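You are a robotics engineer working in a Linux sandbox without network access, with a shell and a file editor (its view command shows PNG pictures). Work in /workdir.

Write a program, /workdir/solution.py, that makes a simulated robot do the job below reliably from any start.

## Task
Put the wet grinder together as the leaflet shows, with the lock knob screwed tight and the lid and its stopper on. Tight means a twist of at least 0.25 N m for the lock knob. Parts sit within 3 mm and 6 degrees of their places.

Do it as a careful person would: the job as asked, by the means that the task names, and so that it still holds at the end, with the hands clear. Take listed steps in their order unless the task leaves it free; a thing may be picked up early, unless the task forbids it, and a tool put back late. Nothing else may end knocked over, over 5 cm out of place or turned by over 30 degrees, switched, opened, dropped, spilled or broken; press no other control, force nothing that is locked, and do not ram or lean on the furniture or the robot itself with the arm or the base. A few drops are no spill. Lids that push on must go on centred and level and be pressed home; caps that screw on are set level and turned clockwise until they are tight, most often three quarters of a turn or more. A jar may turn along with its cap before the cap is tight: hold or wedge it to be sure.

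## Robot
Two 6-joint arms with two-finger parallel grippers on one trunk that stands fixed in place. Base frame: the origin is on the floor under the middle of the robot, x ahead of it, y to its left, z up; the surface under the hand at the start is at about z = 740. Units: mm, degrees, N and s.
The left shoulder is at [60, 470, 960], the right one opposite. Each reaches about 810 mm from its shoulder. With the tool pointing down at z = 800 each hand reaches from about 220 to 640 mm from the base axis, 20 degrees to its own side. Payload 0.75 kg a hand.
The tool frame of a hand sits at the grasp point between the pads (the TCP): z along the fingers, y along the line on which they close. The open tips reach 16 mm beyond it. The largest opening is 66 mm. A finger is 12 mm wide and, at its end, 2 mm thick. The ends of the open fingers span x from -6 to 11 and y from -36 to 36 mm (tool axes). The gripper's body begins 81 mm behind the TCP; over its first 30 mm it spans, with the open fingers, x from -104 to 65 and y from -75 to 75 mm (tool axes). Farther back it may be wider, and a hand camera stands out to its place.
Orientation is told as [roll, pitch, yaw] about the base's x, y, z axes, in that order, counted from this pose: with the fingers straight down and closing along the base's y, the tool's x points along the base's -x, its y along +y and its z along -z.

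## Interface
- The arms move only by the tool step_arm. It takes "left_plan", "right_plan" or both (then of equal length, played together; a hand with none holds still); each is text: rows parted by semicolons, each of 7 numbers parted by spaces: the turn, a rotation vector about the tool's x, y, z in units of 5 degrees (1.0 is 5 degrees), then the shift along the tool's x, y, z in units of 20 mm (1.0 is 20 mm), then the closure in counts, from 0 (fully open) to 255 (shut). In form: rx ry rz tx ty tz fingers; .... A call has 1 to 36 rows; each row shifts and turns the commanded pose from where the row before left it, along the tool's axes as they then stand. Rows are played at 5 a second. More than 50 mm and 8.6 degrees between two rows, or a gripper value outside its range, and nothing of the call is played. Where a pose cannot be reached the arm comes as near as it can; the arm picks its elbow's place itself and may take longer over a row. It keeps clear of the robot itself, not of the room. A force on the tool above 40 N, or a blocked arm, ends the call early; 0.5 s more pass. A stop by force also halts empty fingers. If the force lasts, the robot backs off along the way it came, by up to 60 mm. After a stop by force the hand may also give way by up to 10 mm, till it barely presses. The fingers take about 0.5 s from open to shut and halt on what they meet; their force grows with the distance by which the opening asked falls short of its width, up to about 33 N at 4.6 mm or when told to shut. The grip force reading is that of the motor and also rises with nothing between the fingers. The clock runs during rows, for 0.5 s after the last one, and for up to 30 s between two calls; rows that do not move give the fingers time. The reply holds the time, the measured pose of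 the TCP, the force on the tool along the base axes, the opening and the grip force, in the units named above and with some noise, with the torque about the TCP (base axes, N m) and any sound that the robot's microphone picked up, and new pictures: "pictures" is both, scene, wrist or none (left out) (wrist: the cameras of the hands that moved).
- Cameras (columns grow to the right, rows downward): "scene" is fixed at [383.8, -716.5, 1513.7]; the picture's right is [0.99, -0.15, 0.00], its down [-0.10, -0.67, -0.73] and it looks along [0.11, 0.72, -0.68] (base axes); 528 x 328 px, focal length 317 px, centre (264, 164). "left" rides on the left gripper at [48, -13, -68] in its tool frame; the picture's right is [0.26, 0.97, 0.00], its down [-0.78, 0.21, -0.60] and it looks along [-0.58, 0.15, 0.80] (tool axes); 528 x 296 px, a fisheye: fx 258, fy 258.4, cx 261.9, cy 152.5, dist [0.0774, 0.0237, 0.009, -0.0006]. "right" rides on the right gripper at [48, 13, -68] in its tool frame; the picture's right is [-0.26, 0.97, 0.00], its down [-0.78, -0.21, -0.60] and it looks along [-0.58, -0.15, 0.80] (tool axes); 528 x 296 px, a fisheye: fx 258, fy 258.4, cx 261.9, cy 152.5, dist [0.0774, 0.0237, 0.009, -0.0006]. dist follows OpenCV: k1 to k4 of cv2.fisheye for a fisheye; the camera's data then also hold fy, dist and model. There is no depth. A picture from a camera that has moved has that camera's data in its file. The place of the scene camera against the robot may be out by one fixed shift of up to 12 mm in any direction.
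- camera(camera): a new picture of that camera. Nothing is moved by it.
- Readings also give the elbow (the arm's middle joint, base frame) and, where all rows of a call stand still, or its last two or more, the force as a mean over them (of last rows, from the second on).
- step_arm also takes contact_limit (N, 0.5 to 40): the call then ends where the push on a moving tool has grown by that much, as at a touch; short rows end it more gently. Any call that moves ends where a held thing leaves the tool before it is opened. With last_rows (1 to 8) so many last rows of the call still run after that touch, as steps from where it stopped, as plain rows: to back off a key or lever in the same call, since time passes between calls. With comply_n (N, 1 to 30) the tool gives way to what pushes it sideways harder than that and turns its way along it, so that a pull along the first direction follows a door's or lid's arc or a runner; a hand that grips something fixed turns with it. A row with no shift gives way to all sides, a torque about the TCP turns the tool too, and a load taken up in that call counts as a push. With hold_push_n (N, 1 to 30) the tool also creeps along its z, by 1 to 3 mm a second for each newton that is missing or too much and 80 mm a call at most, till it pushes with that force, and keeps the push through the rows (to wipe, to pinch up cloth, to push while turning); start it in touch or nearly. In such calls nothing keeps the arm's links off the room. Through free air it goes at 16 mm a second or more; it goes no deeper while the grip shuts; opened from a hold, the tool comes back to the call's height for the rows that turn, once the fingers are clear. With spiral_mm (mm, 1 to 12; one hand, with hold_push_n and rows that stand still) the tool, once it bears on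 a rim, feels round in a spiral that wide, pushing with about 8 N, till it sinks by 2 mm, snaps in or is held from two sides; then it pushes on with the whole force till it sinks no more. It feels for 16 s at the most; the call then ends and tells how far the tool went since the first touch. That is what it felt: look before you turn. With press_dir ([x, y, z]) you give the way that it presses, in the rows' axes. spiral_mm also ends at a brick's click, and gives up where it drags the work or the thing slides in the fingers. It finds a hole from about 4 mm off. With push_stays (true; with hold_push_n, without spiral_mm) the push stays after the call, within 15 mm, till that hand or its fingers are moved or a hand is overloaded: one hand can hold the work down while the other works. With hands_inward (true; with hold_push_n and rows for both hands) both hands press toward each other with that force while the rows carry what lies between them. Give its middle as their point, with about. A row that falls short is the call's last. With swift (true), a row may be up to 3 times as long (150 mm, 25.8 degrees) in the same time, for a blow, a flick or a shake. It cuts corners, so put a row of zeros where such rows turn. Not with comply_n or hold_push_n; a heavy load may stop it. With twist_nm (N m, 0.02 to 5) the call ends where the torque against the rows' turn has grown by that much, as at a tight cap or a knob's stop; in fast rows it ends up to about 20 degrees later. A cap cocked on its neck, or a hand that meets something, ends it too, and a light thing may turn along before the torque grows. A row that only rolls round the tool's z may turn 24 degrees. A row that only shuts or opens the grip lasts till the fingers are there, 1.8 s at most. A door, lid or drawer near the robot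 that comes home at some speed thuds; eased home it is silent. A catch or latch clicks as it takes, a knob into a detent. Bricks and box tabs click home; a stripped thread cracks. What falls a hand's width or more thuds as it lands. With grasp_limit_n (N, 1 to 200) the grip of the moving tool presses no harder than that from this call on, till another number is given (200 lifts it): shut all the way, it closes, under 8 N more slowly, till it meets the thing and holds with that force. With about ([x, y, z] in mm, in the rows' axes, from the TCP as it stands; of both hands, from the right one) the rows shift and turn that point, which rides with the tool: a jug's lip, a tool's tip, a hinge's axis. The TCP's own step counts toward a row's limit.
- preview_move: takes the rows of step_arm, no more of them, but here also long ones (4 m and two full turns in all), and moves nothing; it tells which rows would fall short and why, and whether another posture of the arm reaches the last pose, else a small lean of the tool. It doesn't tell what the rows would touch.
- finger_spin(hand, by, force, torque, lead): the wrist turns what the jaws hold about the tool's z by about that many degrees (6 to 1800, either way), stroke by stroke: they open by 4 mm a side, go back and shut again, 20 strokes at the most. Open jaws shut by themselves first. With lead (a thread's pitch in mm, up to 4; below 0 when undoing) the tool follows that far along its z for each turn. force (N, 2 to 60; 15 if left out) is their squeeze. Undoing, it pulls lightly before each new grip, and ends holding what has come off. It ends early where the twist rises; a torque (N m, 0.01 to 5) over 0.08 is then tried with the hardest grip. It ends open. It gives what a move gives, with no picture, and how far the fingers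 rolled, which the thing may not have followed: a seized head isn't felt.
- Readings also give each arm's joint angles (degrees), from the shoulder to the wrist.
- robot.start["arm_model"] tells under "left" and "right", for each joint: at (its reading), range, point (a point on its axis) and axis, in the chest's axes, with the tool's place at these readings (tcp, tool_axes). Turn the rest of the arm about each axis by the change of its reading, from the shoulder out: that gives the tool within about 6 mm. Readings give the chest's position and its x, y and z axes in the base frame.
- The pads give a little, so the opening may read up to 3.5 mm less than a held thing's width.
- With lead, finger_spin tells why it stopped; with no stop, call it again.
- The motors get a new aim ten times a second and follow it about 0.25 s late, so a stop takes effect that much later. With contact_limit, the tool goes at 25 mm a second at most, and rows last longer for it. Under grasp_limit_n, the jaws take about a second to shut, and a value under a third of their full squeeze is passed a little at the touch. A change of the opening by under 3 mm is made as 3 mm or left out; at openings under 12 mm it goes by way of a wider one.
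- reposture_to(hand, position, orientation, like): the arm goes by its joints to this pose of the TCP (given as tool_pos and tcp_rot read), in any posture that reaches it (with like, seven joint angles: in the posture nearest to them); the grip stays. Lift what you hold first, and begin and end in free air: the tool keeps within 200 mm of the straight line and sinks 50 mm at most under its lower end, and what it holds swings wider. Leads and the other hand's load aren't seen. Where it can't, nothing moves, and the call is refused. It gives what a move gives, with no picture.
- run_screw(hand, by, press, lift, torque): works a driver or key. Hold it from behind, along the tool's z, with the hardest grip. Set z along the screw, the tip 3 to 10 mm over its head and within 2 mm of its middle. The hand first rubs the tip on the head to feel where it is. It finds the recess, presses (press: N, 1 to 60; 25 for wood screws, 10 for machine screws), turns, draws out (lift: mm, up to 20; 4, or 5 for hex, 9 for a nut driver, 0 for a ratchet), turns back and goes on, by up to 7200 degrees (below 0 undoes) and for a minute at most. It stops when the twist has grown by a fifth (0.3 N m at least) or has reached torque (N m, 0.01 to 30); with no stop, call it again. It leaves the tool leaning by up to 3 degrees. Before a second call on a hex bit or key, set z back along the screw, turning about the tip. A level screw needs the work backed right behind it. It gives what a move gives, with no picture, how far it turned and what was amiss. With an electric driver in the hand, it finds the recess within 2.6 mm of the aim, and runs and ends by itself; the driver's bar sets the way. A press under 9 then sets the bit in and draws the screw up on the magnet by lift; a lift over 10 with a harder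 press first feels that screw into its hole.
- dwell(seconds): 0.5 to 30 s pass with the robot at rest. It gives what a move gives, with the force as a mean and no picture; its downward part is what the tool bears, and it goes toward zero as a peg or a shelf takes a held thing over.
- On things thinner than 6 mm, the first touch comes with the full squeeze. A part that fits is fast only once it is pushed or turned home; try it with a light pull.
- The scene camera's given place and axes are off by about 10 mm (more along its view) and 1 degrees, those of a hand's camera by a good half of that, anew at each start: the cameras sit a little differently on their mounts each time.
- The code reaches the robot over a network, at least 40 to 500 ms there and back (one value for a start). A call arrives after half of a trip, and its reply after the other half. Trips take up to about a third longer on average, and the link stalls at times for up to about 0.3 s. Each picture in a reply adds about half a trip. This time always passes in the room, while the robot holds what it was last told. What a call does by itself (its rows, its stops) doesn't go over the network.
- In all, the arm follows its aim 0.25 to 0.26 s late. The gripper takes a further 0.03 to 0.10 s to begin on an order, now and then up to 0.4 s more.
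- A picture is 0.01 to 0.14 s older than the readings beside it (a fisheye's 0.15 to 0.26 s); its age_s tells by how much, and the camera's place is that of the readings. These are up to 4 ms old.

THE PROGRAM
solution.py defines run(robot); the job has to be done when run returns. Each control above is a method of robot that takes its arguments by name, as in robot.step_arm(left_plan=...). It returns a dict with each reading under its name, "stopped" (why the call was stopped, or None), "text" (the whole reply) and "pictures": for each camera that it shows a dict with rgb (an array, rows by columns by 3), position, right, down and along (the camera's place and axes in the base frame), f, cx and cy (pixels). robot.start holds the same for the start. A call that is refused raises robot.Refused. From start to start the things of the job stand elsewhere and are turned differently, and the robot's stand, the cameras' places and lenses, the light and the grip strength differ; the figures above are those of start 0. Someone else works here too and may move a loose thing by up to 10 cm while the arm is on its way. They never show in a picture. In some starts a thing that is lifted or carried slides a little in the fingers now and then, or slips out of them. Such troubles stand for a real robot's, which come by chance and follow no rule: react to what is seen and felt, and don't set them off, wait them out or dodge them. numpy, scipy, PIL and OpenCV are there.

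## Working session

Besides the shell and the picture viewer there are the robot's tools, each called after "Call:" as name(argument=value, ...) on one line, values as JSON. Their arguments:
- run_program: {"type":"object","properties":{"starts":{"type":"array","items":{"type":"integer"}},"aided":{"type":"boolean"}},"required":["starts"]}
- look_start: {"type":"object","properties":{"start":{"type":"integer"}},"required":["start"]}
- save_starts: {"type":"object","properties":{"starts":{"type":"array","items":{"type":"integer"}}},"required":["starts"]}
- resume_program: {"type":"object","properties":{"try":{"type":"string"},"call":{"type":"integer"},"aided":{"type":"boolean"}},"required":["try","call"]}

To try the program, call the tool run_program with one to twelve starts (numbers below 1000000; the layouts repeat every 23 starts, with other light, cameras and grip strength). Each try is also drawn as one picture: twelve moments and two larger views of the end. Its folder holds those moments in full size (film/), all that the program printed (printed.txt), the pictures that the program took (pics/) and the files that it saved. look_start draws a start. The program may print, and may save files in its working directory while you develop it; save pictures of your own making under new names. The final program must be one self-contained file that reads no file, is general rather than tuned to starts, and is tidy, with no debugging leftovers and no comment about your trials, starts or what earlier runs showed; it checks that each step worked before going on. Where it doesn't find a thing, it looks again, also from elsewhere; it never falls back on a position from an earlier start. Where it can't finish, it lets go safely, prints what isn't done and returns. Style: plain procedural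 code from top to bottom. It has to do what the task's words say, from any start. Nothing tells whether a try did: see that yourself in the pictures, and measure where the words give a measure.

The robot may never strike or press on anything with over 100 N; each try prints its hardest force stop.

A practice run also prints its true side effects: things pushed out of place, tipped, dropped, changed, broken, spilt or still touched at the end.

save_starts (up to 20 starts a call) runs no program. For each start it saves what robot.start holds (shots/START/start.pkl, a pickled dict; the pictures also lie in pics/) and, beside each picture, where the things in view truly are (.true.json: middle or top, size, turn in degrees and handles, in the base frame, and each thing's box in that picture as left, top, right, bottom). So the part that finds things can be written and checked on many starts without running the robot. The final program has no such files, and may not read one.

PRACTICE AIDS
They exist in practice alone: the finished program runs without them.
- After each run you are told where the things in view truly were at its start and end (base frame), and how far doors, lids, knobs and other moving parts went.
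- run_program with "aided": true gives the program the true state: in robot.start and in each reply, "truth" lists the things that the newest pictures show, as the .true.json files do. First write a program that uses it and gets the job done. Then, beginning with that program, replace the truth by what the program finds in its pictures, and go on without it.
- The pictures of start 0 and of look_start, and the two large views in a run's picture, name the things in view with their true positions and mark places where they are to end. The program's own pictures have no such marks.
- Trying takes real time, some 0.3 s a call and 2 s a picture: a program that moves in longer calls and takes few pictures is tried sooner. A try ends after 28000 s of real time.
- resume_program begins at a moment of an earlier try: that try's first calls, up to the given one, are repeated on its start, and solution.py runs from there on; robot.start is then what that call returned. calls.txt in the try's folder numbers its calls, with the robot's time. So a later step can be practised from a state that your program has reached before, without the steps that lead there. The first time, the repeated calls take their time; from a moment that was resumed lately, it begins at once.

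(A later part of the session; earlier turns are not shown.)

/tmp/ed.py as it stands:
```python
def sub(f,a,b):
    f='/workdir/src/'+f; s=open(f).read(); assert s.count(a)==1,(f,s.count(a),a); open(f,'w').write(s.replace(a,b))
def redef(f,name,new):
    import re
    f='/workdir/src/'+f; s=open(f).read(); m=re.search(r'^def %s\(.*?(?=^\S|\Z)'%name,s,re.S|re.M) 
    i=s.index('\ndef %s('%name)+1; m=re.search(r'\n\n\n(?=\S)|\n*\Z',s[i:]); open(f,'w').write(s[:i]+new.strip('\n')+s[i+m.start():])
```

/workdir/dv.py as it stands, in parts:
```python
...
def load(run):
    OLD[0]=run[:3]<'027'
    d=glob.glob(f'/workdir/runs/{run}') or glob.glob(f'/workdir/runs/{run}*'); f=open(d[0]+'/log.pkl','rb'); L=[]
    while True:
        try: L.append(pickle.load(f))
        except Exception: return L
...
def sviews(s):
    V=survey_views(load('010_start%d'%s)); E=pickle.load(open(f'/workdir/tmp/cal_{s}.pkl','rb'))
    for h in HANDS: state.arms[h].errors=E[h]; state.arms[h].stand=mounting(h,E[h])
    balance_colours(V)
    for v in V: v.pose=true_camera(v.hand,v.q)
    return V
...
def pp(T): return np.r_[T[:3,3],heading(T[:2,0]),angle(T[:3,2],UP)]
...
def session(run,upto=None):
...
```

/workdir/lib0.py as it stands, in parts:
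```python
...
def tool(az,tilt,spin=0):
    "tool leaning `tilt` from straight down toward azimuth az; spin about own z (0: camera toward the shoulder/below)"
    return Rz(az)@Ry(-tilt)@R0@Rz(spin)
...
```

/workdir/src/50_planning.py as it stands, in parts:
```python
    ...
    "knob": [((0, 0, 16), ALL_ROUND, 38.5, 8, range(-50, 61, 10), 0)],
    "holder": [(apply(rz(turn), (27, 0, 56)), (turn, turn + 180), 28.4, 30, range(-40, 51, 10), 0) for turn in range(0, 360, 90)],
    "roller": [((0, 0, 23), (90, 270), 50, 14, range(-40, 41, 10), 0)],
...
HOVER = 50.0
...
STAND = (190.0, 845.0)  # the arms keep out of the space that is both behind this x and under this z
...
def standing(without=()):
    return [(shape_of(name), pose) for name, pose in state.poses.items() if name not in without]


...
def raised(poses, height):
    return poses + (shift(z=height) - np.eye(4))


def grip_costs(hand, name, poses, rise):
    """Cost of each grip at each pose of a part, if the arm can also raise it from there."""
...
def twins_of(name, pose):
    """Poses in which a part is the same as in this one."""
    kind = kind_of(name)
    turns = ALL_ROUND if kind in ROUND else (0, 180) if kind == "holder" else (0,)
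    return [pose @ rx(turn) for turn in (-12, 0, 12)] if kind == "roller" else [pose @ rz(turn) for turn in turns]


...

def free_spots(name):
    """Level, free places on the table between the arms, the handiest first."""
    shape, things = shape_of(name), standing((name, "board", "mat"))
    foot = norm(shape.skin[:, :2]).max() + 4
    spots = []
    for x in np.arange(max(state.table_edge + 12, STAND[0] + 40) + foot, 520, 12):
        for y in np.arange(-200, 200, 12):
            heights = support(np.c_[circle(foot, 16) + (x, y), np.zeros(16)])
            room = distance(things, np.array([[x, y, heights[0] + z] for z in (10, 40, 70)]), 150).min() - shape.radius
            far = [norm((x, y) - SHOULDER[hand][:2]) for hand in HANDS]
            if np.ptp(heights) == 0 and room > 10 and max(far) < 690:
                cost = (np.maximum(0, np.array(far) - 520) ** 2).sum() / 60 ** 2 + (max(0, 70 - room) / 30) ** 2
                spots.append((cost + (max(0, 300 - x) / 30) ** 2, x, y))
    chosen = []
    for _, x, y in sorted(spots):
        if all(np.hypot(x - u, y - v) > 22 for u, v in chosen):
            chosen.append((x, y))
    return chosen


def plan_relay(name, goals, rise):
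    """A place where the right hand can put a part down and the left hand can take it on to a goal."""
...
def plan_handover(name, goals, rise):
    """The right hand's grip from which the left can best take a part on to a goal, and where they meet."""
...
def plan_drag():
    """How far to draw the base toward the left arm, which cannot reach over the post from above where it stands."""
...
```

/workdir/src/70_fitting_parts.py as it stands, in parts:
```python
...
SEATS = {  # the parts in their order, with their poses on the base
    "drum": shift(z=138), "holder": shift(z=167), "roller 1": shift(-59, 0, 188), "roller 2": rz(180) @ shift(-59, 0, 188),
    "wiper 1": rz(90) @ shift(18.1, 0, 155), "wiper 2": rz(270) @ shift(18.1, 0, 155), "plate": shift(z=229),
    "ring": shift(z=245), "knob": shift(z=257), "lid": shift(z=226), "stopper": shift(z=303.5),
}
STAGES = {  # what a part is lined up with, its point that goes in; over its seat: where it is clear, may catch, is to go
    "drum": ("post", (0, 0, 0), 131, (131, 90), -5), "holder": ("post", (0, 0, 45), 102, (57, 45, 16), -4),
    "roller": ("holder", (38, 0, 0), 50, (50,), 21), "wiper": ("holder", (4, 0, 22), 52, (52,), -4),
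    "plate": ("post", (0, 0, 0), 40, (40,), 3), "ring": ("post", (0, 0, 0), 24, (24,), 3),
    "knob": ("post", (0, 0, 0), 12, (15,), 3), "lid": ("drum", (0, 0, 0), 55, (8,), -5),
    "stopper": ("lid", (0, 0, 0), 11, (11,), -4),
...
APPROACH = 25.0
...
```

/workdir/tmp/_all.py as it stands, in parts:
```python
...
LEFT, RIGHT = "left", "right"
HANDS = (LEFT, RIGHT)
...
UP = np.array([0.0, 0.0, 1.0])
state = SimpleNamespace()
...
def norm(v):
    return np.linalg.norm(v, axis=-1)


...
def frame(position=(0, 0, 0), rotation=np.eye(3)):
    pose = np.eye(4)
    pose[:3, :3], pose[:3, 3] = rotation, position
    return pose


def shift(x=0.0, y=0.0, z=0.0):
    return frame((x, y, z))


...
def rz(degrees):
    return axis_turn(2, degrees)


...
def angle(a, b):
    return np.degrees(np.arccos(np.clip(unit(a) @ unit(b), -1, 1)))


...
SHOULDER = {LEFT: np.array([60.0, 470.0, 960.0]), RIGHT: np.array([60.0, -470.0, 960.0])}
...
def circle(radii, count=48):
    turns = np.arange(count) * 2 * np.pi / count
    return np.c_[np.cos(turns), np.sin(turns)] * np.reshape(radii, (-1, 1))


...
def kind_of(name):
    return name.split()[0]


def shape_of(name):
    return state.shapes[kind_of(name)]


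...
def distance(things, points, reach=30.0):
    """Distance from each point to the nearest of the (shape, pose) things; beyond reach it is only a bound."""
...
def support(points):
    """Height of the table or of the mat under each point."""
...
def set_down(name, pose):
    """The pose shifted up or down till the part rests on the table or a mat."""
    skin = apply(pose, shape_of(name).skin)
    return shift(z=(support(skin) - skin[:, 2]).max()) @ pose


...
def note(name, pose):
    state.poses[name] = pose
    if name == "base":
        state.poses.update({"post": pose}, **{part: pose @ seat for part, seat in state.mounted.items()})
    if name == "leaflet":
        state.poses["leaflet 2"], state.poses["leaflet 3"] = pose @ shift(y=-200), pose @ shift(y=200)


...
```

```bash
cd /workdir; cat src/10_kinematics.py src/20_motion.py
```

```text
"""Assembles the wet grinder with both arms. Units are mm, degrees and N; poses are 4 x 4 matrices."""
from itertools import product
from types import SimpleNamespace

import cv2
import numpy as np
from scipy.sparse.csgraph import dijkstra
from scipy.spatial import ConvexHull
from scipy.spatial.transform import Rotation

cv2.setNumThreads(1)

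LEFT, RIGHT = "left", "right"
HANDS = (LEFT, RIGHT)
TABLE = 740.0
MAT = 748.0
UP = np.array([0.0, 0.0, 1.0])

state = SimpleNamespace()


class Trouble(Exception):
    """A step did not work out."""


# ---------------------------------------------------------------- geometry

def norm(v):
    return np.linalg.norm(v, axis=-1)


def unit(v):
    v = np.asarray(v, float)
    return v / (norm(v)[..., None] + 1e-12)


def wrap(angle, period=360.0):
    return (angle + period / 2) % period - period / 2


def frame(position=(0, 0, 0), rotation=np.eye(3)):
    pose = np.eye(4)
    pose[:3, :3], pose[:3, 3] = rotation, position
    return pose


def shift(x=0.0, y=0.0, z=0.0):
    return frame((x, y, z))


def axis_turn(axis, degrees):
    c, s = np.cos(np.radians(degrees)), np.sin(np.radians(degrees))
    i, j = (axis + 1) % 3, (axis + 2) % 3
    pose = np.eye(4)
    pose[i, i], pose[i, j], pose[j, i], pose[j, j] = c, -s, s, c
    return pose


def rx(degrees):
    return axis_turn(0, degrees)


def ry(degrees):
    return axis_turn(1, degrees)


def rz(degrees):
    return axis_turn(2, degrees)


def twist(v):
    """Pose from a shift (mm) and a rotation vector (degrees)."""
    return frame(v[:3], cv2.Rodrigues(np.radians(np.asarray(v[3:6], float)))[0])


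def untwist(pose):
    return np.r_[pose[:3, 3], np.degrees(Rotation.from_matrix(pose[:3, :3]).as_rotvec())]


def inv(pose):
    return frame(-pose[:3, :3].T @ pose[:3, 3], pose[:3, :3].T)


def apply(pose, points):
    return np.asarray(points, float) @ pose[:3, :3].T + pose[:3, 3]


def blend(a, b, share):
    return a @ twist(untwist(inv(a) @ b) * share)


def heading(v):
    return np.degrees(np.arctan2(v[1], v[0]))


def angle(a, b):
    return np.degrees(np.arccos(np.clip(unit(a) @ unit(b), -1, 1)))


def pointing(position, azimuth, lean, spin=0.0):
    """Tool pose that leans from straight down toward an azimuth; spin 0 has the camera underneath."""
    return frame(position) @ rz(azimuth) @ ry(180 - lean) @ rz(spin)


# ---------------------------------------------------------------- arm model

SHOULDER = {LEFT: np.array([60.0, 470.0, 960.0]), RIGHT: np.array([60.0, -470.0, 960.0])}
SENSE = {LEFT: -1.0, RIGHT: 1.0}
UPPER_ARM, FOREARM, HAND_LENGTH = (59.5, 0.0, 300.0), 300.0, 199.7
LOWEST = np.array([-170.0, -95.0, 19.0, -170.0, 10.0, -171.0])
HIGHEST = np.array([170.0, 69.5, 160.0, 170.0, 123.0, 171.0])


def links(hand, q):
    """Frames of the upper arm, the forearm and the tool at the joint angles q."""
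    s = SENSE[hand]
    upper = frame(SHOULDER[hand]) @ rz(s * q[0]) @ ry(q[1])
    fore = upper @ frame(UPPER_ARM) @ ry(q[2]) @ rz(s * q[3])
    tool = fore @ shift(z=FOREARM) @ ry(q[4]) @ rz(s * q[5]) @ shift(z=HAND_LENGTH)
    return upper, fore, tool


def forward(hand, q):
    return links(hand, q)[2]


def inverse(hand, pose, flip=False):
    """Elbow-up joint angles for a tool pose or an array of them; out of reach the arm is stretched toward it."""
    s = SENSE[hand]
    x, y, z = np.moveaxis(pose[..., :3, 3] - pose[..., :3, 2] * HAND_LENGTH - SHOULDER[hand], -1, 0)
    upper, crank = np.hypot(UPPER_ARM[0], UPPER_ARM[2]), np.arctan2(UPPER_ARM[0], UPPER_ARM[2])
    bend = np.arccos(np.clip((x * x + y * y + z * z - upper ** 2 - FOREARM ** 2) / (2 * upper * FOREARM), -1, 1))
    pitch = np.arctan2(np.hypot(x, y), z) - np.arctan2(FOREARM * np.sin(bend), upper + FOREARM * np.cos(bend))
    waist = np.arctan2(y, x)
    cos_w, sin_w, cos_p, sin_p = (f(a)[..., None] for a in (waist, pitch + bend) for f in (np.cos, np.sin))
    ahead = cos_w * pose[..., 0, :3] + sin_w * pose[..., 1, :3]
    mx, my = cos_p * ahead - sin_p * pose[..., 2, :3], cos_w * pose[..., 1, :3] - sin_w * pose[..., 0, :3]
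    mz = sin_p * ahead + cos_p * pose[..., 2, :3]
    side = -1 if flip else 1
    roll, spin = np.arctan2(side * my[..., 2], side * mx[..., 2]), np.arctan2(side * mz[..., 1], -side * mz[..., 0])
    return np.degrees(np.stack([s * waist, pitch - crank, bend + crank, s * roll, side * np.arccos(mz[..., 2].clip(-1, 1)), s * spin], -1))


def slack(q):
    """Degrees left to the nearest joint limit; the stretched elbow and wrist count as limits."""
    return np.minimum(q - LOWEST, HIGHEST - q).min(-1)


def mounting(hand, errors):
    """Where the arm truly stands. errors: six joint offsets, the camera's and the stand's twist."""
    return frame(SHOULDER[hand]) @ twist(errors[12:18]) @ frame(-SHOULDER[hand])


def true_tool(hand, q):
    arm = state.arms[hand]
    return arm.stand @ forward(hand, q + arm.errors[:6]) @ arm.jaws


def true_camera(hand, q, errors=None):
    errors, given = state.arms[hand].errors if errors is None else errors, state.arms[hand].mount
    seat = frame(given[:3, 3] + errors[6:9], twist(errors[6:12])[:3, :3] @ given[:3, :3])
    return mounting(hand, errors) @ forward(hand, q + errors[:6]) @ seat


def lens(hand):
    """The hand camera's pose in the tool frame."""
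    return inv(true_tool(hand, LOWEST)) @ true_camera(hand, LOWEST)


def joints_for(hand, pose):
    """Joint readings at which the tool truly has this pose."""
    arm = state.arms[hand]
    return inverse(hand, inv(arm.stand) @ pose @ inv(arm.jaws)) - arm.errors[:6]


def tool_pose(hand):
    return true_tool(hand, state.arms[hand].q)


def bearing(hand, position):
    return heading(np.asarray(position)[:2] - SHOULDER[hand][:2])


# ---------------------------------------------------------------- motion

OPEN, SHUT = 0, 255
FULL_OPENING = 66.0
SAG = np.array([(0, 0.19, 0.11, 0, 0.07, 0), (0, 0.15, 0.156, 0.6, 0.35, 0)])
FRICTION = np.array([(0.28, 0, 0.1, 0.12, 0.12, 0.25), (0, 0.085, 0.055, 0, 0, 0)])
COMPLIANCE = np.array([0.05, 0.014, 0.017, 0.05, 0.035, 0.3])
LIFTING_LIMIT = 100.0
JERK = np.array([0.11, 0.06, 0.06, 0.11, 0.09, 0.1])
JOINT_SETS = [np.flatnonzero([n >> j & 1 for j in range(6)]) for n in range(1, 64)]


def read_pose(reply, hand):
    turn = Rotation.from_euler("xyz", reply[hand + "_tcp_rot"], degrees=True).as_matrix()
    return frame(reply[hand + "_tool_pos"], turn @ np.diag([-1.0, 1.0, -1.0]))


def picture_pose(picture):
    u, _, v = np.linalg.svd(np.array([picture["right"], picture["down"], picture["along"]], float).T)
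    return frame(picture["position"], u @ v)


def take_readings(reply):
    for hand, arm in state.arms.items():
        arm.q = inverse(hand, read_pose(reply, hand), reply[hand + "_joint angles"][5] < 0)
        arm.opening = reply[hand + "_opening"]
        arm.force = np.array(reply[hand + "_ft_force"], float)
        arm.torque = np.array(reply[hand + "_wrist_torque"], float)
    return reply


def begin(robot):
    state.robot, state.shapes = robot, make_shapes()
    state.arms, state.poses, state.held, state.lost, state.grips, state.mounted = {}, {}, {}, {}, {}, {}
    state.random, state.tried, state.relayed, state.origins = np.random.default_rng(1), [], set(), {}
    for hand in HANDS:
        mount = inv(read_pose(robot.start, hand)) @ picture_pose(robot.start["pictures"][hand])
        mount[:3, 3] = 48, 13 * SENSE[hand], -68
        state.arms[hand] = SimpleNamespace(errors=np.zeros(18), stand=np.eye(4), jaws=np.eye(4), mount=mount,
                                           grip=OPEN, tint=np.zeros(2), load=0.0, bias=np.zeros((2, 6)))
    take_readings(robot.start)
    for hand in HANDS:
        anchor(hand)


def anchor(hand):
    """Makes the arm's aim known again by sending it to where it is."""
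    arm = state.arms[hand]
    arm.aim, arm.anchored = arm.q + band(hand, arm.q).mean(0), True
    pose = forward(hand, arm.aim)
    turn = Rotation.from_matrix(pose[:3, :3] @ np.diag([-1.0, 1.0, -1.0])).as_euler("xyz", degrees=True)
    try:
        take_readings(state.robot.reposture_to(hand=hand, position=pose[:3, 3].tolist(), orientation=turn.tolist()))
    except state.robot.Refused:
        arm.aim, arm.anchored = arm.q.copy(), False


def steady(hand):
    """Anchors the arm, except under a load that it would sink with."""
    if not state.arms[hand].anchored or state.arms[hand].load < 10:
        anchor(hand)


def row_text(steps, grips):
    return "; ".join(" ".join("%.5f" % v for v in np.r_[s[3:] / 5, s[:3] / 20]) + " %d" % g
                     for s, g in zip(steps, grips))


def play(paths, **options):
    """Sends the arms' aims along equally long lists of joint angles, one row each."""
    count = len(next(iter(paths.values())))
    for first in range(0, count, 36):
        plans = {}
        for hand, path in paths.items():
            arm = state.arms[hand]
            poses = [forward(hand, q) for q in [arm.aim] + list(path[first:first + 36])]
            steps = [untwist(inv(a) @ b) for a, b in zip(poses, poses[1:])]
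            plans[hand + "_plan"] = row_text(steps, [arm.grip] * len(steps))
            arm.aim = np.array(path[first:first + 36][-1])
        reply = take_readings(state.robot.step_arm(**plans, **options))
        if reply["stopped"]:
            for hand in paths:
                state.arms[hand].aim, state.arms[hand].anchored = state.arms[hand].q.copy(), False
            break
    check_holds()
    return reply


def check_holds():
    """Fingers that have shut altogether have lost what they held."""
    for hand, (name, grasp) in state.held.items():
        if state.arms[hand].opening < 1.5:
            state.lost[name] = (tool_pose(hand) @ state.held.pop(hand)[1])[:3, 3]
            set_load(hand, 0.0)
            raise Trouble("the %s slipped out of the %s hand" % (name, hand))


def timed(hand, corners, pace=1.0):
    """Rows along a chain of joint angles, eased in and out, within the limits for one row."""
    dense = [corners[0]]
    for a, b in zip(corners, corners[1:]):
        dense += list(np.linspace(a, b, int(np.abs(b - a).max() / 4) + 2)[1:])
    dense = np.array(dense)
    poses = [forward(hand, q) for q in dense]
    steps = np.array([untwist(inv(a) @ b) for a, b in zip(poses, poses[1:])])
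    cost = np.max([norm(steps[:, :3]) / 40, norm(steps[:, 3:]) / 7.5, np.abs(np.diff(dense, axis=0)).max(1) / 8], 0)
    along = np.r_[0, np.cumsum(cost / pace + 1e-6)]
    count = int(np.ceil(along[-1] + 1.2 * min(1.0, along[-1] / 2)))
    speed = np.minimum(1.0, 0.4 * np.minimum(np.arange(count) + 1, count - np.arange(count)) + 0.1)
    marks = np.cumsum(speed) / speed.sum() * along[-1]
    return list(np.array([np.interp(marks, along, column) for column in dense.T]).T)


def band(hand, q):
    """A joint sticks while its aim leads it by something between these two bounds, set by weight and friction."""
    arm = state.arms[hand]
    lever, droop = jacobian(hand, q, (0, 0, -150))[2], arm.load * COMPLIANCE * jacobian(hand, q, (0, 0, 15))[2]
    friction = FRICTION[0] + FRICTION[1] * np.abs(lever) + 0.33 * np.abs(droop)
    return SAG[0] + SAG[1] * lever + droop + np.outer((-1, 1), friction) + arm.bias


def set_load(hand, weight):
    state.arms[hand].load, state.arms[hand].bias = weight, np.zeros((2, 6))


def follow(hand, path, **options):
    """Takes the arm along joint angles, aiming ahead of them by what weight and friction hold back."""
    arm = state.arms[hand]
    lead, aims = arm.aim - arm.q, []
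    for before, q in zip([arm.q] + list(path), path):
        bounds = band(hand, q)
        lead = np.clip(np.clip(lead, *bounds) + 5 * (q - before), *bounds)
        aims.append(q + lead)
    return play({hand: timed_again(hand, aims)}, **options)


def relax(hand):
    """Eases the aims to where the arm bears its load and presses on nothing."""
    arm = state.arms[hand]
    play({hand: timed_again(hand, np.linspace(arm.aim, arm.q + band(hand, arm.q).mean(0), 4)[1:])})


def timed_again(hand, aims):
    """Splits any row that has become too long."""
    rows, last = [], state.arms[hand].aim
    for q in aims:
        step = untwist(inv(forward(hand, last)) @ forward(hand, q))
        count = int(max(norm(step[:3]) / 47, norm(step[3:]) / 8.3)) + 1
        rows += list(np.linspace(last, q, count + 1)[1:])
        last = q
    return rows


def straight(hand, start, goal):
    """Joint angles along the tool's straight way between two poses."""
    step = untwist(inv(start) @ goal)
    count = int(max(norm(step[:3]) / 12, norm(step[3:]) / 5)) + 2
    return [joints_for(hand, blend(start, goal, share)) for share in np.linspace(0, 1, count)]


def glide(hand, goal, pace=0.5, **options):
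    return follow(hand, timed(hand, straight(hand, tool_pose(hand), goal), pace), **options)


def jacobian(hand, q, point):
    """Shift of a point that rides with the tool, and the tool's turn, per degree of each joint."""
    pose = true_tool(hand, q)
    moved = [true_tool(hand, q + step) for step in np.eye(6) * 0.01]
    return 100 * np.array([np.r_[apply(m, point) - apply(pose, point), untwist(m @ inv(pose))[3:]] for m in moved]).T


def offset(hand, goal, point):
    """The shift of a point that rides with the tool, and the turn, that are left to a goal."""
    pose = tool_pose(hand)
    return np.r_[apply(goal, point) - apply(pose, point), untwist(goal @ inv(pose))[3:]]


def can_lift(hand, q):
    """Whether the shoulder is strong enough to raise the load at this reach."""
    return -state.arms[hand].load * jacobian(hand, q, (0, 0, 0))[2, 1] < LIFTING_LIMIT


def joint_step(slopes, miss, lifting):
    """The joint changes that best make up a miss, given that every joint that is moved jerks and may fall short."""
    sizes, best = norm(slopes.T), (np.inf, np.zeros(6))
    for joints in JOINT_SETS:
        change, part, doubt = np.zeros(6), slopes[:, joints], 0.1 * sizes
        change[joints] = np.linalg.solve(part.T @ part + np.diag(doubt[joints] ** 2), part.T @ miss)
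        cost = np.sum((slopes @ change - miss) ** 2) + np.sum((doubt * change) ** 2) + np.sum((JERK * sizes)[joints] ** 2)
        if cost < best[0] and (lifting or change[1] >= 0):
            best = cost, change
    return best[1]


def step_toward(hand, goal, point, tolerance):
    """One short step toward a goal; a joint that did not follow last time is pushed a little harder."""
    arm, scale = state.arms[hand], np.r_[tolerance, 0.8, 0.8, 0.8]
    before, levers, (low, high) = arm.q, jacobian(hand, arm.q, point), band(hand, arm.q)
    most = 0.3 + 4 * COMPLIANCE * norm(levers[:3].T)
    lead = np.clip(arm.aim - arm.q, low - most, high + most)
    lifting = can_lift(hand, arm.q)
    change = joint_step(levers / scale[:, None], offset(hand, goal, point) / scale, lifting)
    lead = np.where(change > 0, np.maximum(lead + 0.7 * change, high + change - 0.05), lead)
    lead = np.where(change < 0, np.minimum(lead + 0.7 * change, low + change + 0.05), lead)
    if change[0] == 0:
        lead[0] = 0
    if change[1] == 0 and not lifting:
        lead[1] = (low[1] + high[1]) / 2
    if play({hand: timed_again(hand, [arm.q + lead])})["stopped"]:
        relax(hand)
        raise Trouble("the %s arm met something" % hand)
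    followed = np.array([change < 0, change > 0]) * ((arm.q - before) * np.sign(change) > np.maximum(0.15, 0.7 * np.abs(change)))
    arm.bias = np.clip(arm.bias + 0.35 * followed * (arm.aim - arm.q - band(hand, arm.q)), -0.5, 0.5)


def settle(hand, goal, point=(0, 0, 0), tolerance=(0.6, 0.6, 1.5), tries=8):
    """Brings a point of the tool to its place."""
    for _ in range(tries):
        miss = offset(hand, goal, point) / np.r_[tolerance, 2.2, 2.2, 1.5]
        if max(norm(miss[:2]), np.abs(miss).max()) < 1:
            break
        step_toward(hand, goal, point, tolerance)


def push_of(hand):
    """How hard a sinking tool presses down, beyond its load and the joints' friction."""
    arm = state.arms[hand]
    return arm.force[2] + 0.9 * arm.load - 3.0


def descend(hand, goal, point=(0, 0, 0), step=4.0, push=3.5, tolerance=0.6):
    """Lowers the tool straight to a goal in short steps; returns how far above it something holds it up, else 0."""
    height, stalls = -offset(hand, goal, point)[2], 0
    while height > 0.4 * step:
        step_toward(hand, raised(goal, max(height - step, 0)), point, (tolerance, tolerance, 0.5 + 0.2 * step))
        before, height = height, -offset(hand, goal, point)[2]
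        stalls = stalls + 1 if before - height < 0.3 * min(step, before) else 0
        if stalls and push_of(hand) > push or stalls > 5:
            return height
    return 0.0


def hold_still(hand, rows=1, **options):
    return play({hand: [state.arms[hand].aim] * rows}, **options)


def set_grip(hand, closure, **options):
    state.arms[hand].grip = int(closure)
    return hold_still(hand, 3, **options)


def open_to(hand, opening):
    """Opens the fingers with the arm at ease; that may shift the arm's aim."""
    relax(hand)
    set_grip(hand, closure_for(opening))
    anchor(hand)


def press(hand, force):
    """Pushes straight down with about this force, by aiming each joint ahead by its share of it."""
    arm = state.arms[hand]
    for share in (0.4, 0.7, 1, 1, 1):
        levers = -jacobian(hand, arm.q, (0, 0, 0))[2]
        low, high = band(hand, arm.q)
        lead = (low + high) / 2 + (high - low) / 2 * np.clip(levers, -1, 1) + share * force * COMPLIANCE * levers
        if play({hand: timed_again(hand, np.linspace(arm.aim, arm.q + lead, 3)[1:])})["stopped"]:
            return anchor(hand)
    relax(hand)


def closure_for(opening):
    return int(np.clip(round(255 * (1 - opening / FULL_OPENING)), OPEN, SHUT))
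```

```bash
cd /workdir; cat dv.py; cat > /tmp/t_h.py <<'EOF'
exec(open('/workdir/dv.py').read())
for s in map(int,sys.argv[1:]):
    if glob.glob('runs/012_start%d'%s): session('012_start%d'%s)
    else: sviews(s)
    state.poses,state.table_edge=pickle.load(open(f'tmp/poses_{s}.pkl','rb')); P=state.poses
    st=plan_drag(); B=P['base']; note('base',frame(st)@B); B=P['base']
    P['drum']=B@SEATS['drum']
    n='holder'
    _,_,clear,_,low=STAGES[kind_of(n)]; low=max(low,0); goals,rise=raised(np.array(twins_of(n,B@SEATS[n])),low),clear+APPROACH-low
    print('S',s,'edge',state.table_edge,'base',pp(B),'holder',pp(P[n]),'mat',pp(P['mat']),'board',pp(P['board']))
    sp=free_spots(n); print(len(sp),[(int(x),int(y)) for x,y in sp])
    onward, fetch_ = grip_costs(LEFT, n, goals, rise).min(0), grip_costs(RIGHT, n, [P[n]], HOVER)
    print('onward',np.sort(onward)[:5],'fetch',np.sort(fetch_.ravel())[:5])
    for x,y in sp[:20]:
        r=[]
        for turn in range(0,180,15):
            place=set_down(n,shift(x,y)@rz(turn))
            a=(onward+grip_costs(LEFT,n,[place],HOVER)).min(); b=(fetch_+grip_costs(RIGHT,n,twins_of(n,place),HOVER)).min()
            r.append((a+b,a,b,turn))
        print(int(x),int(y),np.round(min(r),1))
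EOF
OMP_NUM_THREADS=1 python3 /tmp/t_h.py 6 21 8
```

```text
"offline helpers: replay logs with the source modules"
import glob, pickle, sys, time, os
_src=''.join(open(f).read() for f in sorted(glob.glob('/workdir/src/[0-9]*.py')))
open('/workdir/tmp/_all.py','w').write(_src)
exec(compile(_src,'/workdir/tmp/_all.py','exec'))
from tools import grid
np.set_printoptions(precision=2, suppress=True, linewidth=200)
OLD=[False]
def load(run):
    OLD[0]=run[:3]<'027'
    d=glob.glob(f'/workdir/runs/{run}') or glob.glob(f'/workdir/runs/{run}*'); f=open(d[0]+'/log.pkl','rb'); L=[]
    while True:
        try: L.append(pickle.load(f))
        except Exception: return L
def restart(L):
    r=L[0][1]['reply']
    if len(r.get('pictures') or {})<3: o=OLD[0]; r=load('013_start0')[0][1]['reply']; OLD[0]=o
    begin(SimpleNamespace(start=r,reposture_to=lambda **k:r,Refused=KeyError))
    if OLD[0]:
        for h in HANDS: state.arms[h].mount=inv(read_pose(r,h))@picture_pose(r['pictures'][h])
_mv=make_view
def make_view(h,p):
    A=state.arms[h]; q=A.q
    if OLD[0]: A.q=inverse(h,picture_pose(p)@inv(A.mount),q[4]<0)
    v=_mv(h,p); A.q=q; return v
def bgr(rgb): return np.ascontiguousarray(rgb[:,:,::-1])
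def survey_views(L):
    restart(L); V=[]
    for n,k in L[1:]:
        r=k['reply']
        if 'left_tool_pos' in r: take_readings(r)
        for h,p in (r.get('pictures') or {}).items():
            if h!='scene': V.append(make_view(h,p))
    return V
def sviews(s):
    V=survey_views(load('010_start%d'%s)); E=pickle.load(open(f'/workdir/tmp/cal_{s}.pkl','rb'))
    for h in HANDS: state.arms[h].errors=E[h]; state.arms[h].stand=mounting(h,E[h])
    balance_colours(V)
    for v in V: v.pose=true_camera(v.hand,v.q)
    return V
def oldviews(run='006'):
    from tools import log
    sviews(0); V=[]
    for n,r in log(run):
        take_readings(r)
        for h,p in r['pictures'].items(): V.append(make_view(h,p))
    return V
def rect(v,o,u,w,hw,hh,k=2,gridmm=20,gamma=1):
    a,b=np.meshgrid(np.arange(-hw*k,hw*k+1)/k,-np.arange(-hh*k,hh*k+1)/k)
    X=np.array(o)+a[...,None]*np.array(u)+b[...,None]*np.array(w); uv=project(v,X).astype(np.float32)
    im=cv2.remap(bgr(v.rgb),uv,None,cv2.INTER_CUBIC)
    if gamma!=1: im=(255*(im/255.)**gamma).astype(np.uint8)
    ov=im.copy()
    for x in range(-(hw//gridmm)*gridmm,hw+1,gridmm):
        cv2.line(ov,((x+hw)*k,0),((x+hw)*k,2*hh*k),(255,255,0),1); cv2.putText(im,str(x),((x+hw)*k+2,2*hh*k-3),0,.35,(0,255,255),1)
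    for y in range(-(hh//gridmm)*gridmm,hh+1,gridmm):
        cv2.line(ov,(0,(hh-y)*k),(2*hw*k,(hh-y)*k),(255,255,0),1); cv2.putText(im,str(y),(2,(hh-y)*k-2),0,.35,(0,255,255),1)
    return cv2.addWeighted(im,.7,ov,.3,0)
import json
def truth(s):
    T={}
    for c in('scene','left','right'):
        for t in json.load(open(f'/workdir/shots/{s}/pics/000_{c}.true.json'))['things']: T.setdefault(t['name'],{})[tuple(t['centre'])]=t
    return {k:list(v.values()) for k,v in T.items()}
def draw(v,items,k=2,crop=None,hide=True,mode='dots'):
    "items: list of (name,pose)"
    im=cv2.resize(bgr(v.rgb),None,fx=k,fy=k,interpolation=cv2.INTER_CUBIC); P=[]
    for name,pose in items:
        e=visible_edges(shape_of(name),pose,v,surroundings(v,[name]) if hide else [])
        for p,o in zip(e.pixels,e.outline):
            c=((p+.5)*k-.5); cv2.circle(im,tuple((c*16).round().astype(int)),14,(255,0,255) if o else (0,255,0),-1,cv2.LINE_AA,4)
        P.append(e.pixels)
    if crop:
        P=np.concatenate(P); c=(P.min(0)+P.max(0))/2 if len(P) else project(v,items[0][1][:3,3])
        w,h=(crop,crop) if np.isscalar(crop) else crop
        M=np.float32([[1,0,-(c[0]*k-w/2)//1],[0,1,-(c[1]*k-h/2)//1]]); im=cv2.warpAffine(im,M,(w,h))
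    return im
def near_views(V,p,n=6,border=20):
    c=[(norm(v.pose[:3,3]-p),i) for i,v in enumerate(V) if in_picture(v,project(v,p),border) and not finger_mask(v,3)[tuple(project(v,p)[::-1].astype(int))]]
    return [V[i] for _,i in sorted(c)[:n]]
def pp(T): return np.r_[T[:3,3],heading(T[:2,0]),angle(T[:3,2],UP)]
STARTS=(0,1,2,3,4,5,6,8,14,15,21,23)
def climb(f,x,steps,iters=3):
    x=np.array(x,float); steps=np.array(steps,float)*np.ones(len(x)); best=f(x); print('start',best)
    for it in range(iters):
        for i in range(len(x)):
            for sg in (1,-1):
                ok=False
                while True:
                    y=x.copy(); y[i]+=sg*steps[i]; v=f(y)
                    if v>best+1e-4: best,x,ok=v,y,True
                    else: break
                if ok: break
        steps*=.5; print(it,round(best,4),x,flush=True)
    return x
def session(run,upto=None):
    "views of a run with the state at its first checkpoint (or last picture)"
    L=load(run); restart(L); V=[]; last=None
    for n,k in L[1:]:
        if k.get('state'): last=k['state']
        if n=='checkpoint' and (upto is None or k['tag']==upto): break
    if last:
        import copy
        for h in HANDS:
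            for f in('errors','stand','jaws','tint','mount'): setattr(state.arms[h],f,getattr(last['arms'][h],f))
    for n,k in L[1:]:
        r=k['reply']
        if 'left_tool_pos' in r: take_readings(r)
        for h,p in (r.get('pictures') or {}).items():
            if h!='scene':
                state.held=k['state']['held']; v=make_view(h,p); v.n=k['n']; v.poses=k['state']['poses']; V.append(v)
    state.held={}; state.poses=dict(last['poses']); state.table_edge=last.get('table_edge')
    return L,V
def sheet(ims,cols,name='tmp/a.png',scale=1):
    h=max(i.shape[0] for i in ims); w=max(i.shape[1] for i in ims)
    ims=[np.pad(i,((0,h-i.shape[0]),(0,w-i.shape[1]),(0,0))) for i in ims]; ims+=[np.zeros_like(ims[0])]*(-len(ims)%cols)
    cv2.imwrite(name,cv2.resize(np.vstack([np.hstack(ims[i:i+cols]) for i in range(0,len(ims),cols)]),None,fx=scale,fy=scale,interpolation=cv2.INTER_AREA))
def label(im,t): cv2.putText(im,str(t),(4,16),0,.5,(0,0,0),3); cv2.putText(im,str(t),(4,16),0,.5,(255,255,255),1); return im
def at(run,tag):
    "restore the state of a checkpoint offline"
    L=load(run); restart(L)
    for n,k in L:
        if n=='checkpoint' and k['tag']==tag: vars(state).update(k['state'])
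    return L
S 6 edge 180.0 base [426.97 137.38 738.57  91.52   0.08] holder [ 653.61 -139.13  739.34   69.39    0.06] mat [455.45 398.3  739.84   0.13   0.2 ] board [ 435.95 -256.03  738.6    12.03    0.56]
0 []
onward [0.43 0.43 0.47 0.47 0.58] fetch [3.03 3.03 3.1  3.53 4.15]
S 21 edge 152.0 base [387.38  76.85 738.97  89.76   0.09] holder [ 602.08 -150.49  739.94   36.81    0.03] mat [429.78 338.32 739.87   2.01   0.22] board [ 393.42 -253.83  738.29    0.12    0.7 ]
0 []
onward [0.59 0.59 0.61 0.61 0.75] fetch [0.55 0.95 1.29 2.83 3.43]
S 8 edge 240.0 base [457.24 169.08 740.2  176.7    0.13] holder [ 723.93 -149.43  740.37   73.22    0.4 ] mat [526.89 428.58 739.71  -1.19   0.06] board [ 492.17 -259.46  738.76   -0.39    0.53]
25 [(290, -44), (314, -44), (290, -20), (290, -68), (314, -20), (338, -44), (290, 4), (290, -92), (314, -68), (338, -20), (314, 4), (362, -44), (290, 28), (314, -92), (290, -116), (362, -20), (386, -44), (290, -140), (410, -32), (434, -32), (290, -164), (458, -44), (482, -44), (506, -56), (518, -32)]
onward [0.35 0.35 0.54 0.54 0.68] fetch [12.95   inf   inf   inf   inf]
290 -44 [25.1  0.7 24.5 45. ]
314 -44 [25.3  0.8 24.4 45. ]
290 -20 [25.   0.6 24.4 45. ]
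290 -68 [25.3  0.7 24.5 60. ]
314 -20 [25.   0.6 24.4 45. ]
338 -44 [25.3  0.8 24.4 45. ]
290 4 [25.   0.6 24.4 45. ]
290 -92 [25.6  1.  24.6 45. ]
314 -68 [25.3  0.9 24.5 45. ]
338 -20 [25.2  0.8 24.4 30. ]
314 4 [25.2  0.7 24.4 30. ]
362 -44 [25.2  0.8 24.4 30. ]
290 28 [25.2  0.7 24.4 30. ]
314 -92 [25.8  1.1 24.6 30. ]
290 -116 [26.   1.4 24.6 45. ]
362 -20 [25.2  0.8 24.3 30. ]
386 -44 [25.3  1.  24.3 30. ]
290 -140 [26.4  1.6 24.8 15. ]
410 -32 [25.5  1.1 24.4 15. ]
434 -32 [25.7  1.3 24.3 15. ]
```

```bash
cd /workdir; cat src/25_shapes.py
```

```text
# ---------------------------------------------------------------- shapes

CELL = 0.5


def distance_map(polygon):
    """Signed distances to a polygon on a grid around it."""
    low = polygon.min(0) - 30
    size = ((polygon.max(0) + 30 - low) / CELL).astype(int)
    mask = np.zeros(size[::-1], np.uint8)
    cv2.fillPoly(mask, [((polygon - low) / CELL * 16).round().astype(np.int32)], 1, shift=4)
    outer, inner = (cv2.distanceTransform(m, cv2.DIST_L2, cv2.DIST_MASK_PRECISE) for m in (1 - mask, mask))
    return low, (CELL * (outer - np.maximum(inner - 1, 0))).astype(np.float16)


def look_up(chart, x, y):
    low, image = chart
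    u, v = (x - low[0]) / CELL + 0.5, (y - low[1]) / CELL + 0.5
    i, j = u.clip(0, image.shape[1] - 1), v.clip(0, image.shape[0] - 1)
    return image[j.astype(int), i.astype(int)] + 0.8 * CELL * np.hypot(u - i, v - j)


def circle(radii, count=48):
    turns = np.arange(count) * 2 * np.pi / count
    return np.c_[np.cos(turns), np.sin(turns)] * np.reshape(radii, (-1, 1))


def rectangle(x0, x1, y0, y1):
    return np.array([(x0, y0), (x1, y0), (x1, y1), (x0, y1)], float)


def sweep(colour, outline, profile, hollow=False):
    """A body along z: an outline (None for a turned body) widened by each (offset, z) of a profile."""
    profile = np.array(profile, float)
    ring = circle(0.3) if outline is None else np.array(outline, float)
    sides = unit(np.roll(ring, -1, 0) - ring) @ [[0, -1], [1, 0]]
    mitre = (sides + np.roll(sides, 1, 0)) / (1 + (sides * np.roll(sides, 1, 0)).sum(1))[:, None]
    offsets = profile[:, 0] - 0.3 if outline is None else profile[:, 0]
    corners = np.array([np.c_[ring + max(offset, -0.2 if offset < -90 else offset) * mitre, np.full(len(ring), z)]
                        for offset, z in zip(offsets, profile[:, 1])])
    slopes = unit(np.roll(profile, -1, 0) - profile) @ [[0, -1], [1, 0]]
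    faces = np.array([np.c_[outward * sides, np.full(len(ring), upward)] for outward, upward in slopes])
    real = (profile[:, 0] > -90)
    edges = np.r_[np.concatenate([corners, np.roll(corners, -1, 1), faces, np.roll(faces, 1, 0)], -1)[real],
                  np.concatenate([corners, np.roll(corners, -1, 0), faces, np.roll(faces, 1, 1)], -1)[real & np.roll(real, -1)]]
    edges = edges.reshape(-1, 4, 3)
    if hollow:
        edges[:, 2:] *= np.where(np.abs(edges[:, 2:, 2:]) > 0.5, 1, -1)
    return SimpleNamespace(colour=colour, edges=edges, hollow=hollow, planes=None, profile=distance_map(profile),
                           outline=None if outline is None else distance_map(ring))


def turned(colour, *profile):
    """A turned body from its (radius, z) corners, going outward, up and back."""
    ends = [] if profile[0][0] != 0 else [(-99, profile[-1][1]), (-99, profile[0][1])]
    return sweep(colour, None, [p for p in profile if p[0] != 0] + ends)


def prism(colour, outline, z0, z1, hollow=False):
    return sweep(colour, outline, [(0, z0), (0, z1), (-99, z1), (-99, z0)], hollow)


def block_corners(sections):
    return np.array([[(x, y, z) for x, y in rectangle(x0, x1, y0, y1)] for z, x0, x1, y0, y1 in sections])


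def block(sections, spacing, pose=np.eye(4)):
    """A convex body from its cross-sections (z, x0, x1, y0, y1)."""
    rings = apply(pose, block_corners(sections))
    planes = np.unique(ConvexHull(rings.reshape(-1, 3)).equations.round(5), axis=0)
    lines = [line for a, b in zip(rings, rings[1:]) for line in zip(a, b)]
    for a, b in zip(rings, rings[1:]):
        for ring in np.linspace(a, b, int(abs(a[0, 2] - b[0, 2]) / spacing) + 2):
            lines += zip(ring, np.roll(ring, -1, 0))
    edges = []
    for a, b in lines:
        heights = planes[:, :3] @ (a + b) / 2 + planes[:, 3]
        touching = planes[heights > heights.max() - 0.01, :3]
        edges.append((a, b, touching[0], touching[-1]))
    return SimpleNamespace(colour="any", edges=edges, hollow=False, planes=planes)


def local_distance(shape, points):
    x, y, z = apply(shape.laid, points).T
    result = np.full(len(x), 999.0)
    for body in shape.bodies:
        if body.planes is not None:
            away = (points @ body.planes[:, :3].T + body.planes[:, 3]).max(1)
        else:
            away = look_up(body.profile, np.hypot(x, y) if body.outline is None else look_up(body.outline, x, y), z)
        result = np.maximum(result, -away) if body.hollow else np.minimum(result, away)
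    return result


def make_shape(bodies, spacing, laid=np.eye(4)):
    """Joins bodies and lists points along their edges, each with its tangent and its two faces' normals."""
    rows, colours = [], []
    for body in bodies:
        for a, b, n, m in body.edges:
            count = int(norm(b - a) / spacing) + 1
            rows += [(a + (b - a) * (k + 0.5) / count, (b - a) / count, n, m) for k in range(count)]
            colours += [body.colour] * count
    rows = np.array(rows) @ laid[:3, :3]
    rows[:, 0] += inv(laid)[:3, 3]
    shape = SimpleNamespace(bodies=bodies, laid=laid)
    outside = local_distance(shape, rows[:, 0] + 1.2 * unit(rows[:, 2] + rows[:, 3])) > 0.1
    shape.points, shape.steps, shape.normals = rows[outside, 0], rows[outside, 1], rows[outside, 2:]
    shape.colours = np.array(colours)[outside]
    shape.sharp = (shape.normals[:, 0] * shape.normals[:, 1]).sum(1) < 0.75
    shape.middle = (shape.points.min(0) + shape.points.max(0)) / 2
    shape.radius = norm(shape.points - shape.middle).max()
    farthest_first = shape.points[np.argsort(-norm(shape.points - shape.middle))]
    shape.skin = farthest_first[np.unique((farthest_first / (1.8 * spacing)).round(), axis=0, return_index=True)[1]]
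    return shape


FINGER = ((16, -2, 8.5, 0, 1.5), (-45, -19, 24, 0, 24), (-75, -28, 24, 0, 28))
FINGER_OUTLINE = ((16, -1.7, 8.4, 0, 0.1), (-36, -11.8, 20.7, -0.3, 17.8))
PALM = (((-75, -30, 8, -77, 77), (-97, -30, 8, -77, 77)), ((-97, -40, 25, -40, 40), (-215, -40, 40, -40, 40)),
        ((-95, -120, -30, -30, 30), (-137, -120, -30, -30, 30)), ((-66, 30, 65, -32, 32), (-100, 8, 65, -32, 32)))


def make_shapes():
    """The robot's hand and the grinder's parts. A part's origin is under its middle; a roller's is its stone's middle."""
    turns = np.arange(48) * np.pi / 24
    squircle = circle(100 / (np.abs(np.cos(turns)) ** 5 + np.abs(np.sin(turns)) ** 5) ** 0.2)
    channel = np.array([(16.3, -16.3), (16.3, -14.2), (31.5, -14.2), (31.5, -8.2), (27.5, -8.2), (27.5, -12.1), (16.3, -12.1),
                        (16.3, 12.1), (27.5, 12.1), (27.5, 8.2), (31.5, 8.2), (31.5, 14.2), (16.3, 14.2)])
    quarters = [rz(-90 * k)[:2, :2] for k in range(4)]
    lips = [prism("cream", rectangle(27.5, 31.5, *ys) @ turn, 0, 58.7) for turn in quarters for ys in ((-12, -6), (6, 12))]
    blade = [(7.6, 22), (16, 22), (16, 0), (72, 0), (78, 6), (78, 68), (72, 74), (7.6, 74)]
    shapes = {
        "finger": make_shape([block(FINGER, 6)], 4),
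        "jaws": make_shape([block(FINGER_OUTLINE, 99, pose) for pose in finger_poses(np.eye(4), FULL_OPENING)], 1),
        "palm": make_shape([block(sections, 16) for sections in PALM], 10),
        "forearm": make_shape([block(((-30, -45, 45, -45, 45), (FOREARM + 20, -40, 40, -40, 40)), 40)], 25),
        "board": make_shape([prism("mat", rectangle(-135, 135, -165, 165), 0, 8)], 12),
        "mat": make_shape([prism("mat", rectangle(-233, 233, -125, 125), 0, 8)], 12),
        "leaflet": make_shape([block(((0, 0, 300, -210, 210), (260, 149, 151, -210, 210)), 300)], 15),
        "base": make_shape([sweep("red", squircle, [(21, 8), (23.3, 13), (21.5, 108), (12, 126.5), (2, 130.5), (-99, 130.5), (-99, 8)]),
                            prism("clear", 1.14 * squircle, 0, 9), turned("any", (0, 130), (78, 130), (78, 138), (0, 138))], 8),
        "post": make_shape([turned("any", (0, 138), (7.4, 138), (7.4, 212.5), (3.8, 213), (3.8, 269), (0, 269)),
                            prism("any", rectangle(-6.25, 6.25, -4, 4), 211, 228.3)], 2),
        "drum": make_shape([turned("any", (8.5, 0), (104, 0), (104, 90), (107, 94), (106, 95.5), (102.5, 95.5), (102, 17.3), (94, 17.4),
                                   (13, 17.3), (13, 74.5), (8.5, 74.5))], 6),
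        "holder": make_shape([prism("cream", np.concatenate([channel @ turn for turn in quarters]), 0, 62)] + lips
                             + [prism("any", rectangle(-6.8, 6.8, -4.5, 4.5), 45, 62.01, hollow=True)], 3),
        "roller": make_shape([turned("stone", (0, -25), (31, -25), (33.7, -22), (33.7, 22), (31, 25), (0, 25)),
                              turned("any", (0, 24), (5, 24), (5, 34.5), (8.6, 34.5), (8.6, 41.3), (0, 41.3)),
                              turned("cream", (0, -26.5), (11, -26.5), (11, -24), (0, -24))], 3, ry(-90)),
        "wiper": make_shape([prism("teal", blade, -2.5, 2.5), prism("teal", rectangle(0, 7.6, 22, 74), -8.7, 8.7)], 3, rx(-90)),
        "plate": make_shape([turned("cream", (4.3, 0), (30.8, 0), (30.8, 4), (14, 5.5), (14, 16), (4.3, 16))], 3),
        "ring": make_shape([turned("orange", (4.3, 0), (11.9, 0), (11.9, 12), (4.3, 12))], 2),
        "knob": make_shape([prism("black", circle(18.5 + 1.05 * np.cos(6 * turns) + 0.15 * np.cos(12 * turns)), 9.5, 22.3),
                            turned("black", (4, 0), (10, 0), (10, 11), (4, 11)), turned("black", (0, 21), (17, 21), (17, 24), (0, 24))], 2),
        "lid": make_shape([turned("red", (99.5, 7.5), (107.5, 7.5), (107.5, 10.7), (99.5, 10.7)),
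                           turned("clear", (0, 0), (99, 0), (99, 50), (90, 60), (23, 70), (0, 70)),
                           turned("red", (19.5, 69.5), (24.2, 69.5), (24.2, 88), (19.5, 88))], 6),
        "stopper": make_shape([turned("red", (0, 0), (18, 0), (19, 11), (24, 11), (24, 13.5), (9, 15), (9, 29), (0, 29))], 3),
    }
    shapes["jaws"].sharp[:] = shapes["knob"].sharp[:] = False
    return shapes


def kind_of(name):
    return name.split()[0]


def shape_of(name):
    return state.shapes[kind_of(name)]


MIRROR = np.diag([1.0, -1.0, 1.0, 1.0])


def finger_poses(tool, opening):
    return [tool @ side @ shift(y=opening / 2) for side in (np.eye(4), MIRROR)]


def arm_things(hand, q, opening):
    """The forearm, the palm and the two fingers as (shape, pose)."""
    arm = state.arms[hand]
    fore, tool = (arm.stand @ link for link in links(hand, q + arm.errors[:6])[1:])
    tool = tool @ arm.jaws
    return ([(state.shapes["forearm"], fore), (state.shapes["palm"], tool)]
            + [(state.shapes["finger"], pose) for pose in finger_poses(tool, opening)])


def distance(things, points, reach=30.0):
    """Distance from each point to the nearest of the (shape, pose) things; beyond reach it is only a bound."""
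    result = np.full(len(points), reach)
    for shape, pose in things:
        near = np.flatnonzero(norm(points - apply(pose, shape.middle)) < shape.radius + reach)
        if len(near):
            result[near] = np.minimum(result[near], local_distance(shape, apply(inv(pose), points[near])))
    return result
```

```bash
cd /workdir; cat /tmp/ed.py; python3 - <<'EOF'
exec(open('/tmp/ed.py').read())
f='src/50_planning.py'
sub(f,'28.4, 30, range(-40, 51, 10), 0)','28.4, 30, range(-40, 71, 10), 0)')
redef(f,'free_spots','''def free_spots(name):
    """Level, free places on the table between the arms, the handiest first."""
    things, foot = standing((name, "board", "mat")), norm(shape_of(name).skin[:, :2]).max() + 4
    spots = []
    for x, y in product(np.arange(max(state.table_edge + 12, STAND[0] + 40) + foot, 560, 12), range(-200, 200, 6)):
        heights = support(np.c_[circle(foot, 16) + (x, y), np.zeros(16)])
        far = np.array([norm((x, y) - SHOULDER[hand][:2]) for hand in HANDS])
        if np.ptp(heights) == 0 and far.max() < 700:
            free = distance(things, np.array([[x, y, heights[0] + z] for z in (10, 40, 70)]), 150).min() - foot
            if free > 10:
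                spots.append(((np.maximum(0, far - 520) ** 2).sum() / 60 ** 2 + (max(0, 75 - free) / 30) ** 2 + (max(0, 300 - x) / 30) ** 2, x, y))
    chosen = []
    for _, x, y in sorted(spots):
        if all(np.hypot(x - u, y - v) > 22 for u, v in chosen):
            chosen.append((x, y))
    return chosen
''')
EOF
cat >> /tmp/t_h.py <<'EOF'
    t0=time.time(); p=plan_relay(n,goals,rise); print('relay',p and (p.total,pp(p.goal)),time.time()-t0)
    t0=time.time(); p=plan_handover(n,goals,rise); print('handover',p and (p.total,pp(p.place),angle(p.give.grip.tool[:3,2],-UP),angle(p.take.grip.tool[:3,2],-UP)),time.time()-t0)
EOF
sed -i 's/sp\[:20\]/sp[:4]/' /tmp/t_h.py
OMP_NUM_THREADS=1 python3 /tmp/t_h.py 6 21 8
```

```text
def sub(f,a,b):
    f='/workdir/src/'+f; s=open(f).read(); assert s.count(a)==1,(f,s.count(a),a); open(f,'w').write(s.replace(a,b))
def redef(f,name,new):
    import re
    f='/workdir/src/'+f; s=open(f).read(); m=re.search(r'^def %s\(.*?(?=^\S|\Z)'%name,s,re.S|re.M) 
    i=s.index('\ndef %s('%name)+1; m=re.search(r'\n\n\n(?=\S)|\n*\Z',s[i:]); open(f,'w').write(s[:i]+new.strip('\n')+s[i+m.start():])
S 6 edge 180.0 base [426.97 137.38 738.57  91.52   0.08] holder [ 653.61 -139.13  739.34   69.39    0.06] mat [455.45 398.3  739.84   0.13   0.2 ] board [ 435.95 -256.03  738.6    12.03    0.56]
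0 []
onward [0.43 0.43 0.47 0.47 0.58] fetch [3.03 3.03 3.1  3.53 4.15]
relay None 0.3771383762359619
handover (np.float64(5.854077732119887), array([ 380.,  -30., 1040.,   60.,   30.]), np.float64(40.000000000136595), np.float64(20.000000000314866)) 0.27048397064208984
S 21 edge 152.0 base [387.38  76.85 738.97  89.76   0.09] holder [ 602.08 -150.49  739.94   36.81    0.03] mat [429.78 338.32 739.87   2.01   0.22] board [ 393.42 -253.83  738.29    0.12    0.7 ]
0 []
onward [0.59 0.59 0.61 0.61 0.75] fetch [0.55 0.95 1.29 2.83 3.43]
relay None 0.3880770206451416
handover (np.float64(5.698436868731235), array([ 380.,  -30., 1040.,   60.,   30.]), np.float64(40.000000000136595), np.float64(20.000000000314866)) 0.23958420753479004
S 8 edge 240.0 base [457.24 169.08 740.2  176.7    0.13] holder [ 723.93 -149.43  740.37   73.22    0.4 ] mat [526.89 428.58 739.71  -1.19   0.06] board [ 492.17 -259.46  738.76   -0.39    0.53]
25 [(290, -44), (314, -44), (290, -20), (290, -68), (314, -20), (338, -44), (290, 4), (290, -92), (314, -68), (338, -20), (314, 4), (362, -44), (290, 28), (314, -92), (290, -116), (362, -20), (386, -44), (290, -140), (410, -32), (434, -32), (290, -164), (458, -44), (482, -44), (506, -56), (518, -32)]
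onward [0.35 0.35 0.54 0.54 0.68] fetch [12.95   inf   inf   inf   inf]
290 -44 [25.1  0.7 24.5 45. ]
314 -44 [25.3  0.8 24.4 45. ]
290 -20 [25.   0.6 24.4 45. ]
290 -68 [25.3  0.7 24.5 60. ]
relay (np.float64(25.583550272690037), array([ 290.55,    4.  ,  740.  , -135.  ,    0.  ])) 0.6719520092010498
handover (np.float64(15.173237462009501), array([ 380.,  -30., 1040.,  140.,   30.]), np.float64(50.00000000009616), np.float64(20.000000000314866)) 0.10881447792053223Traceback (most recent call last):
  File "<stdin>", line 3, in <module>
  File "<string>", line 2, in sub
FileNotFoundError: [Errno 2] No such file or directory: '/workdir/src/src/50_planning.py'
```

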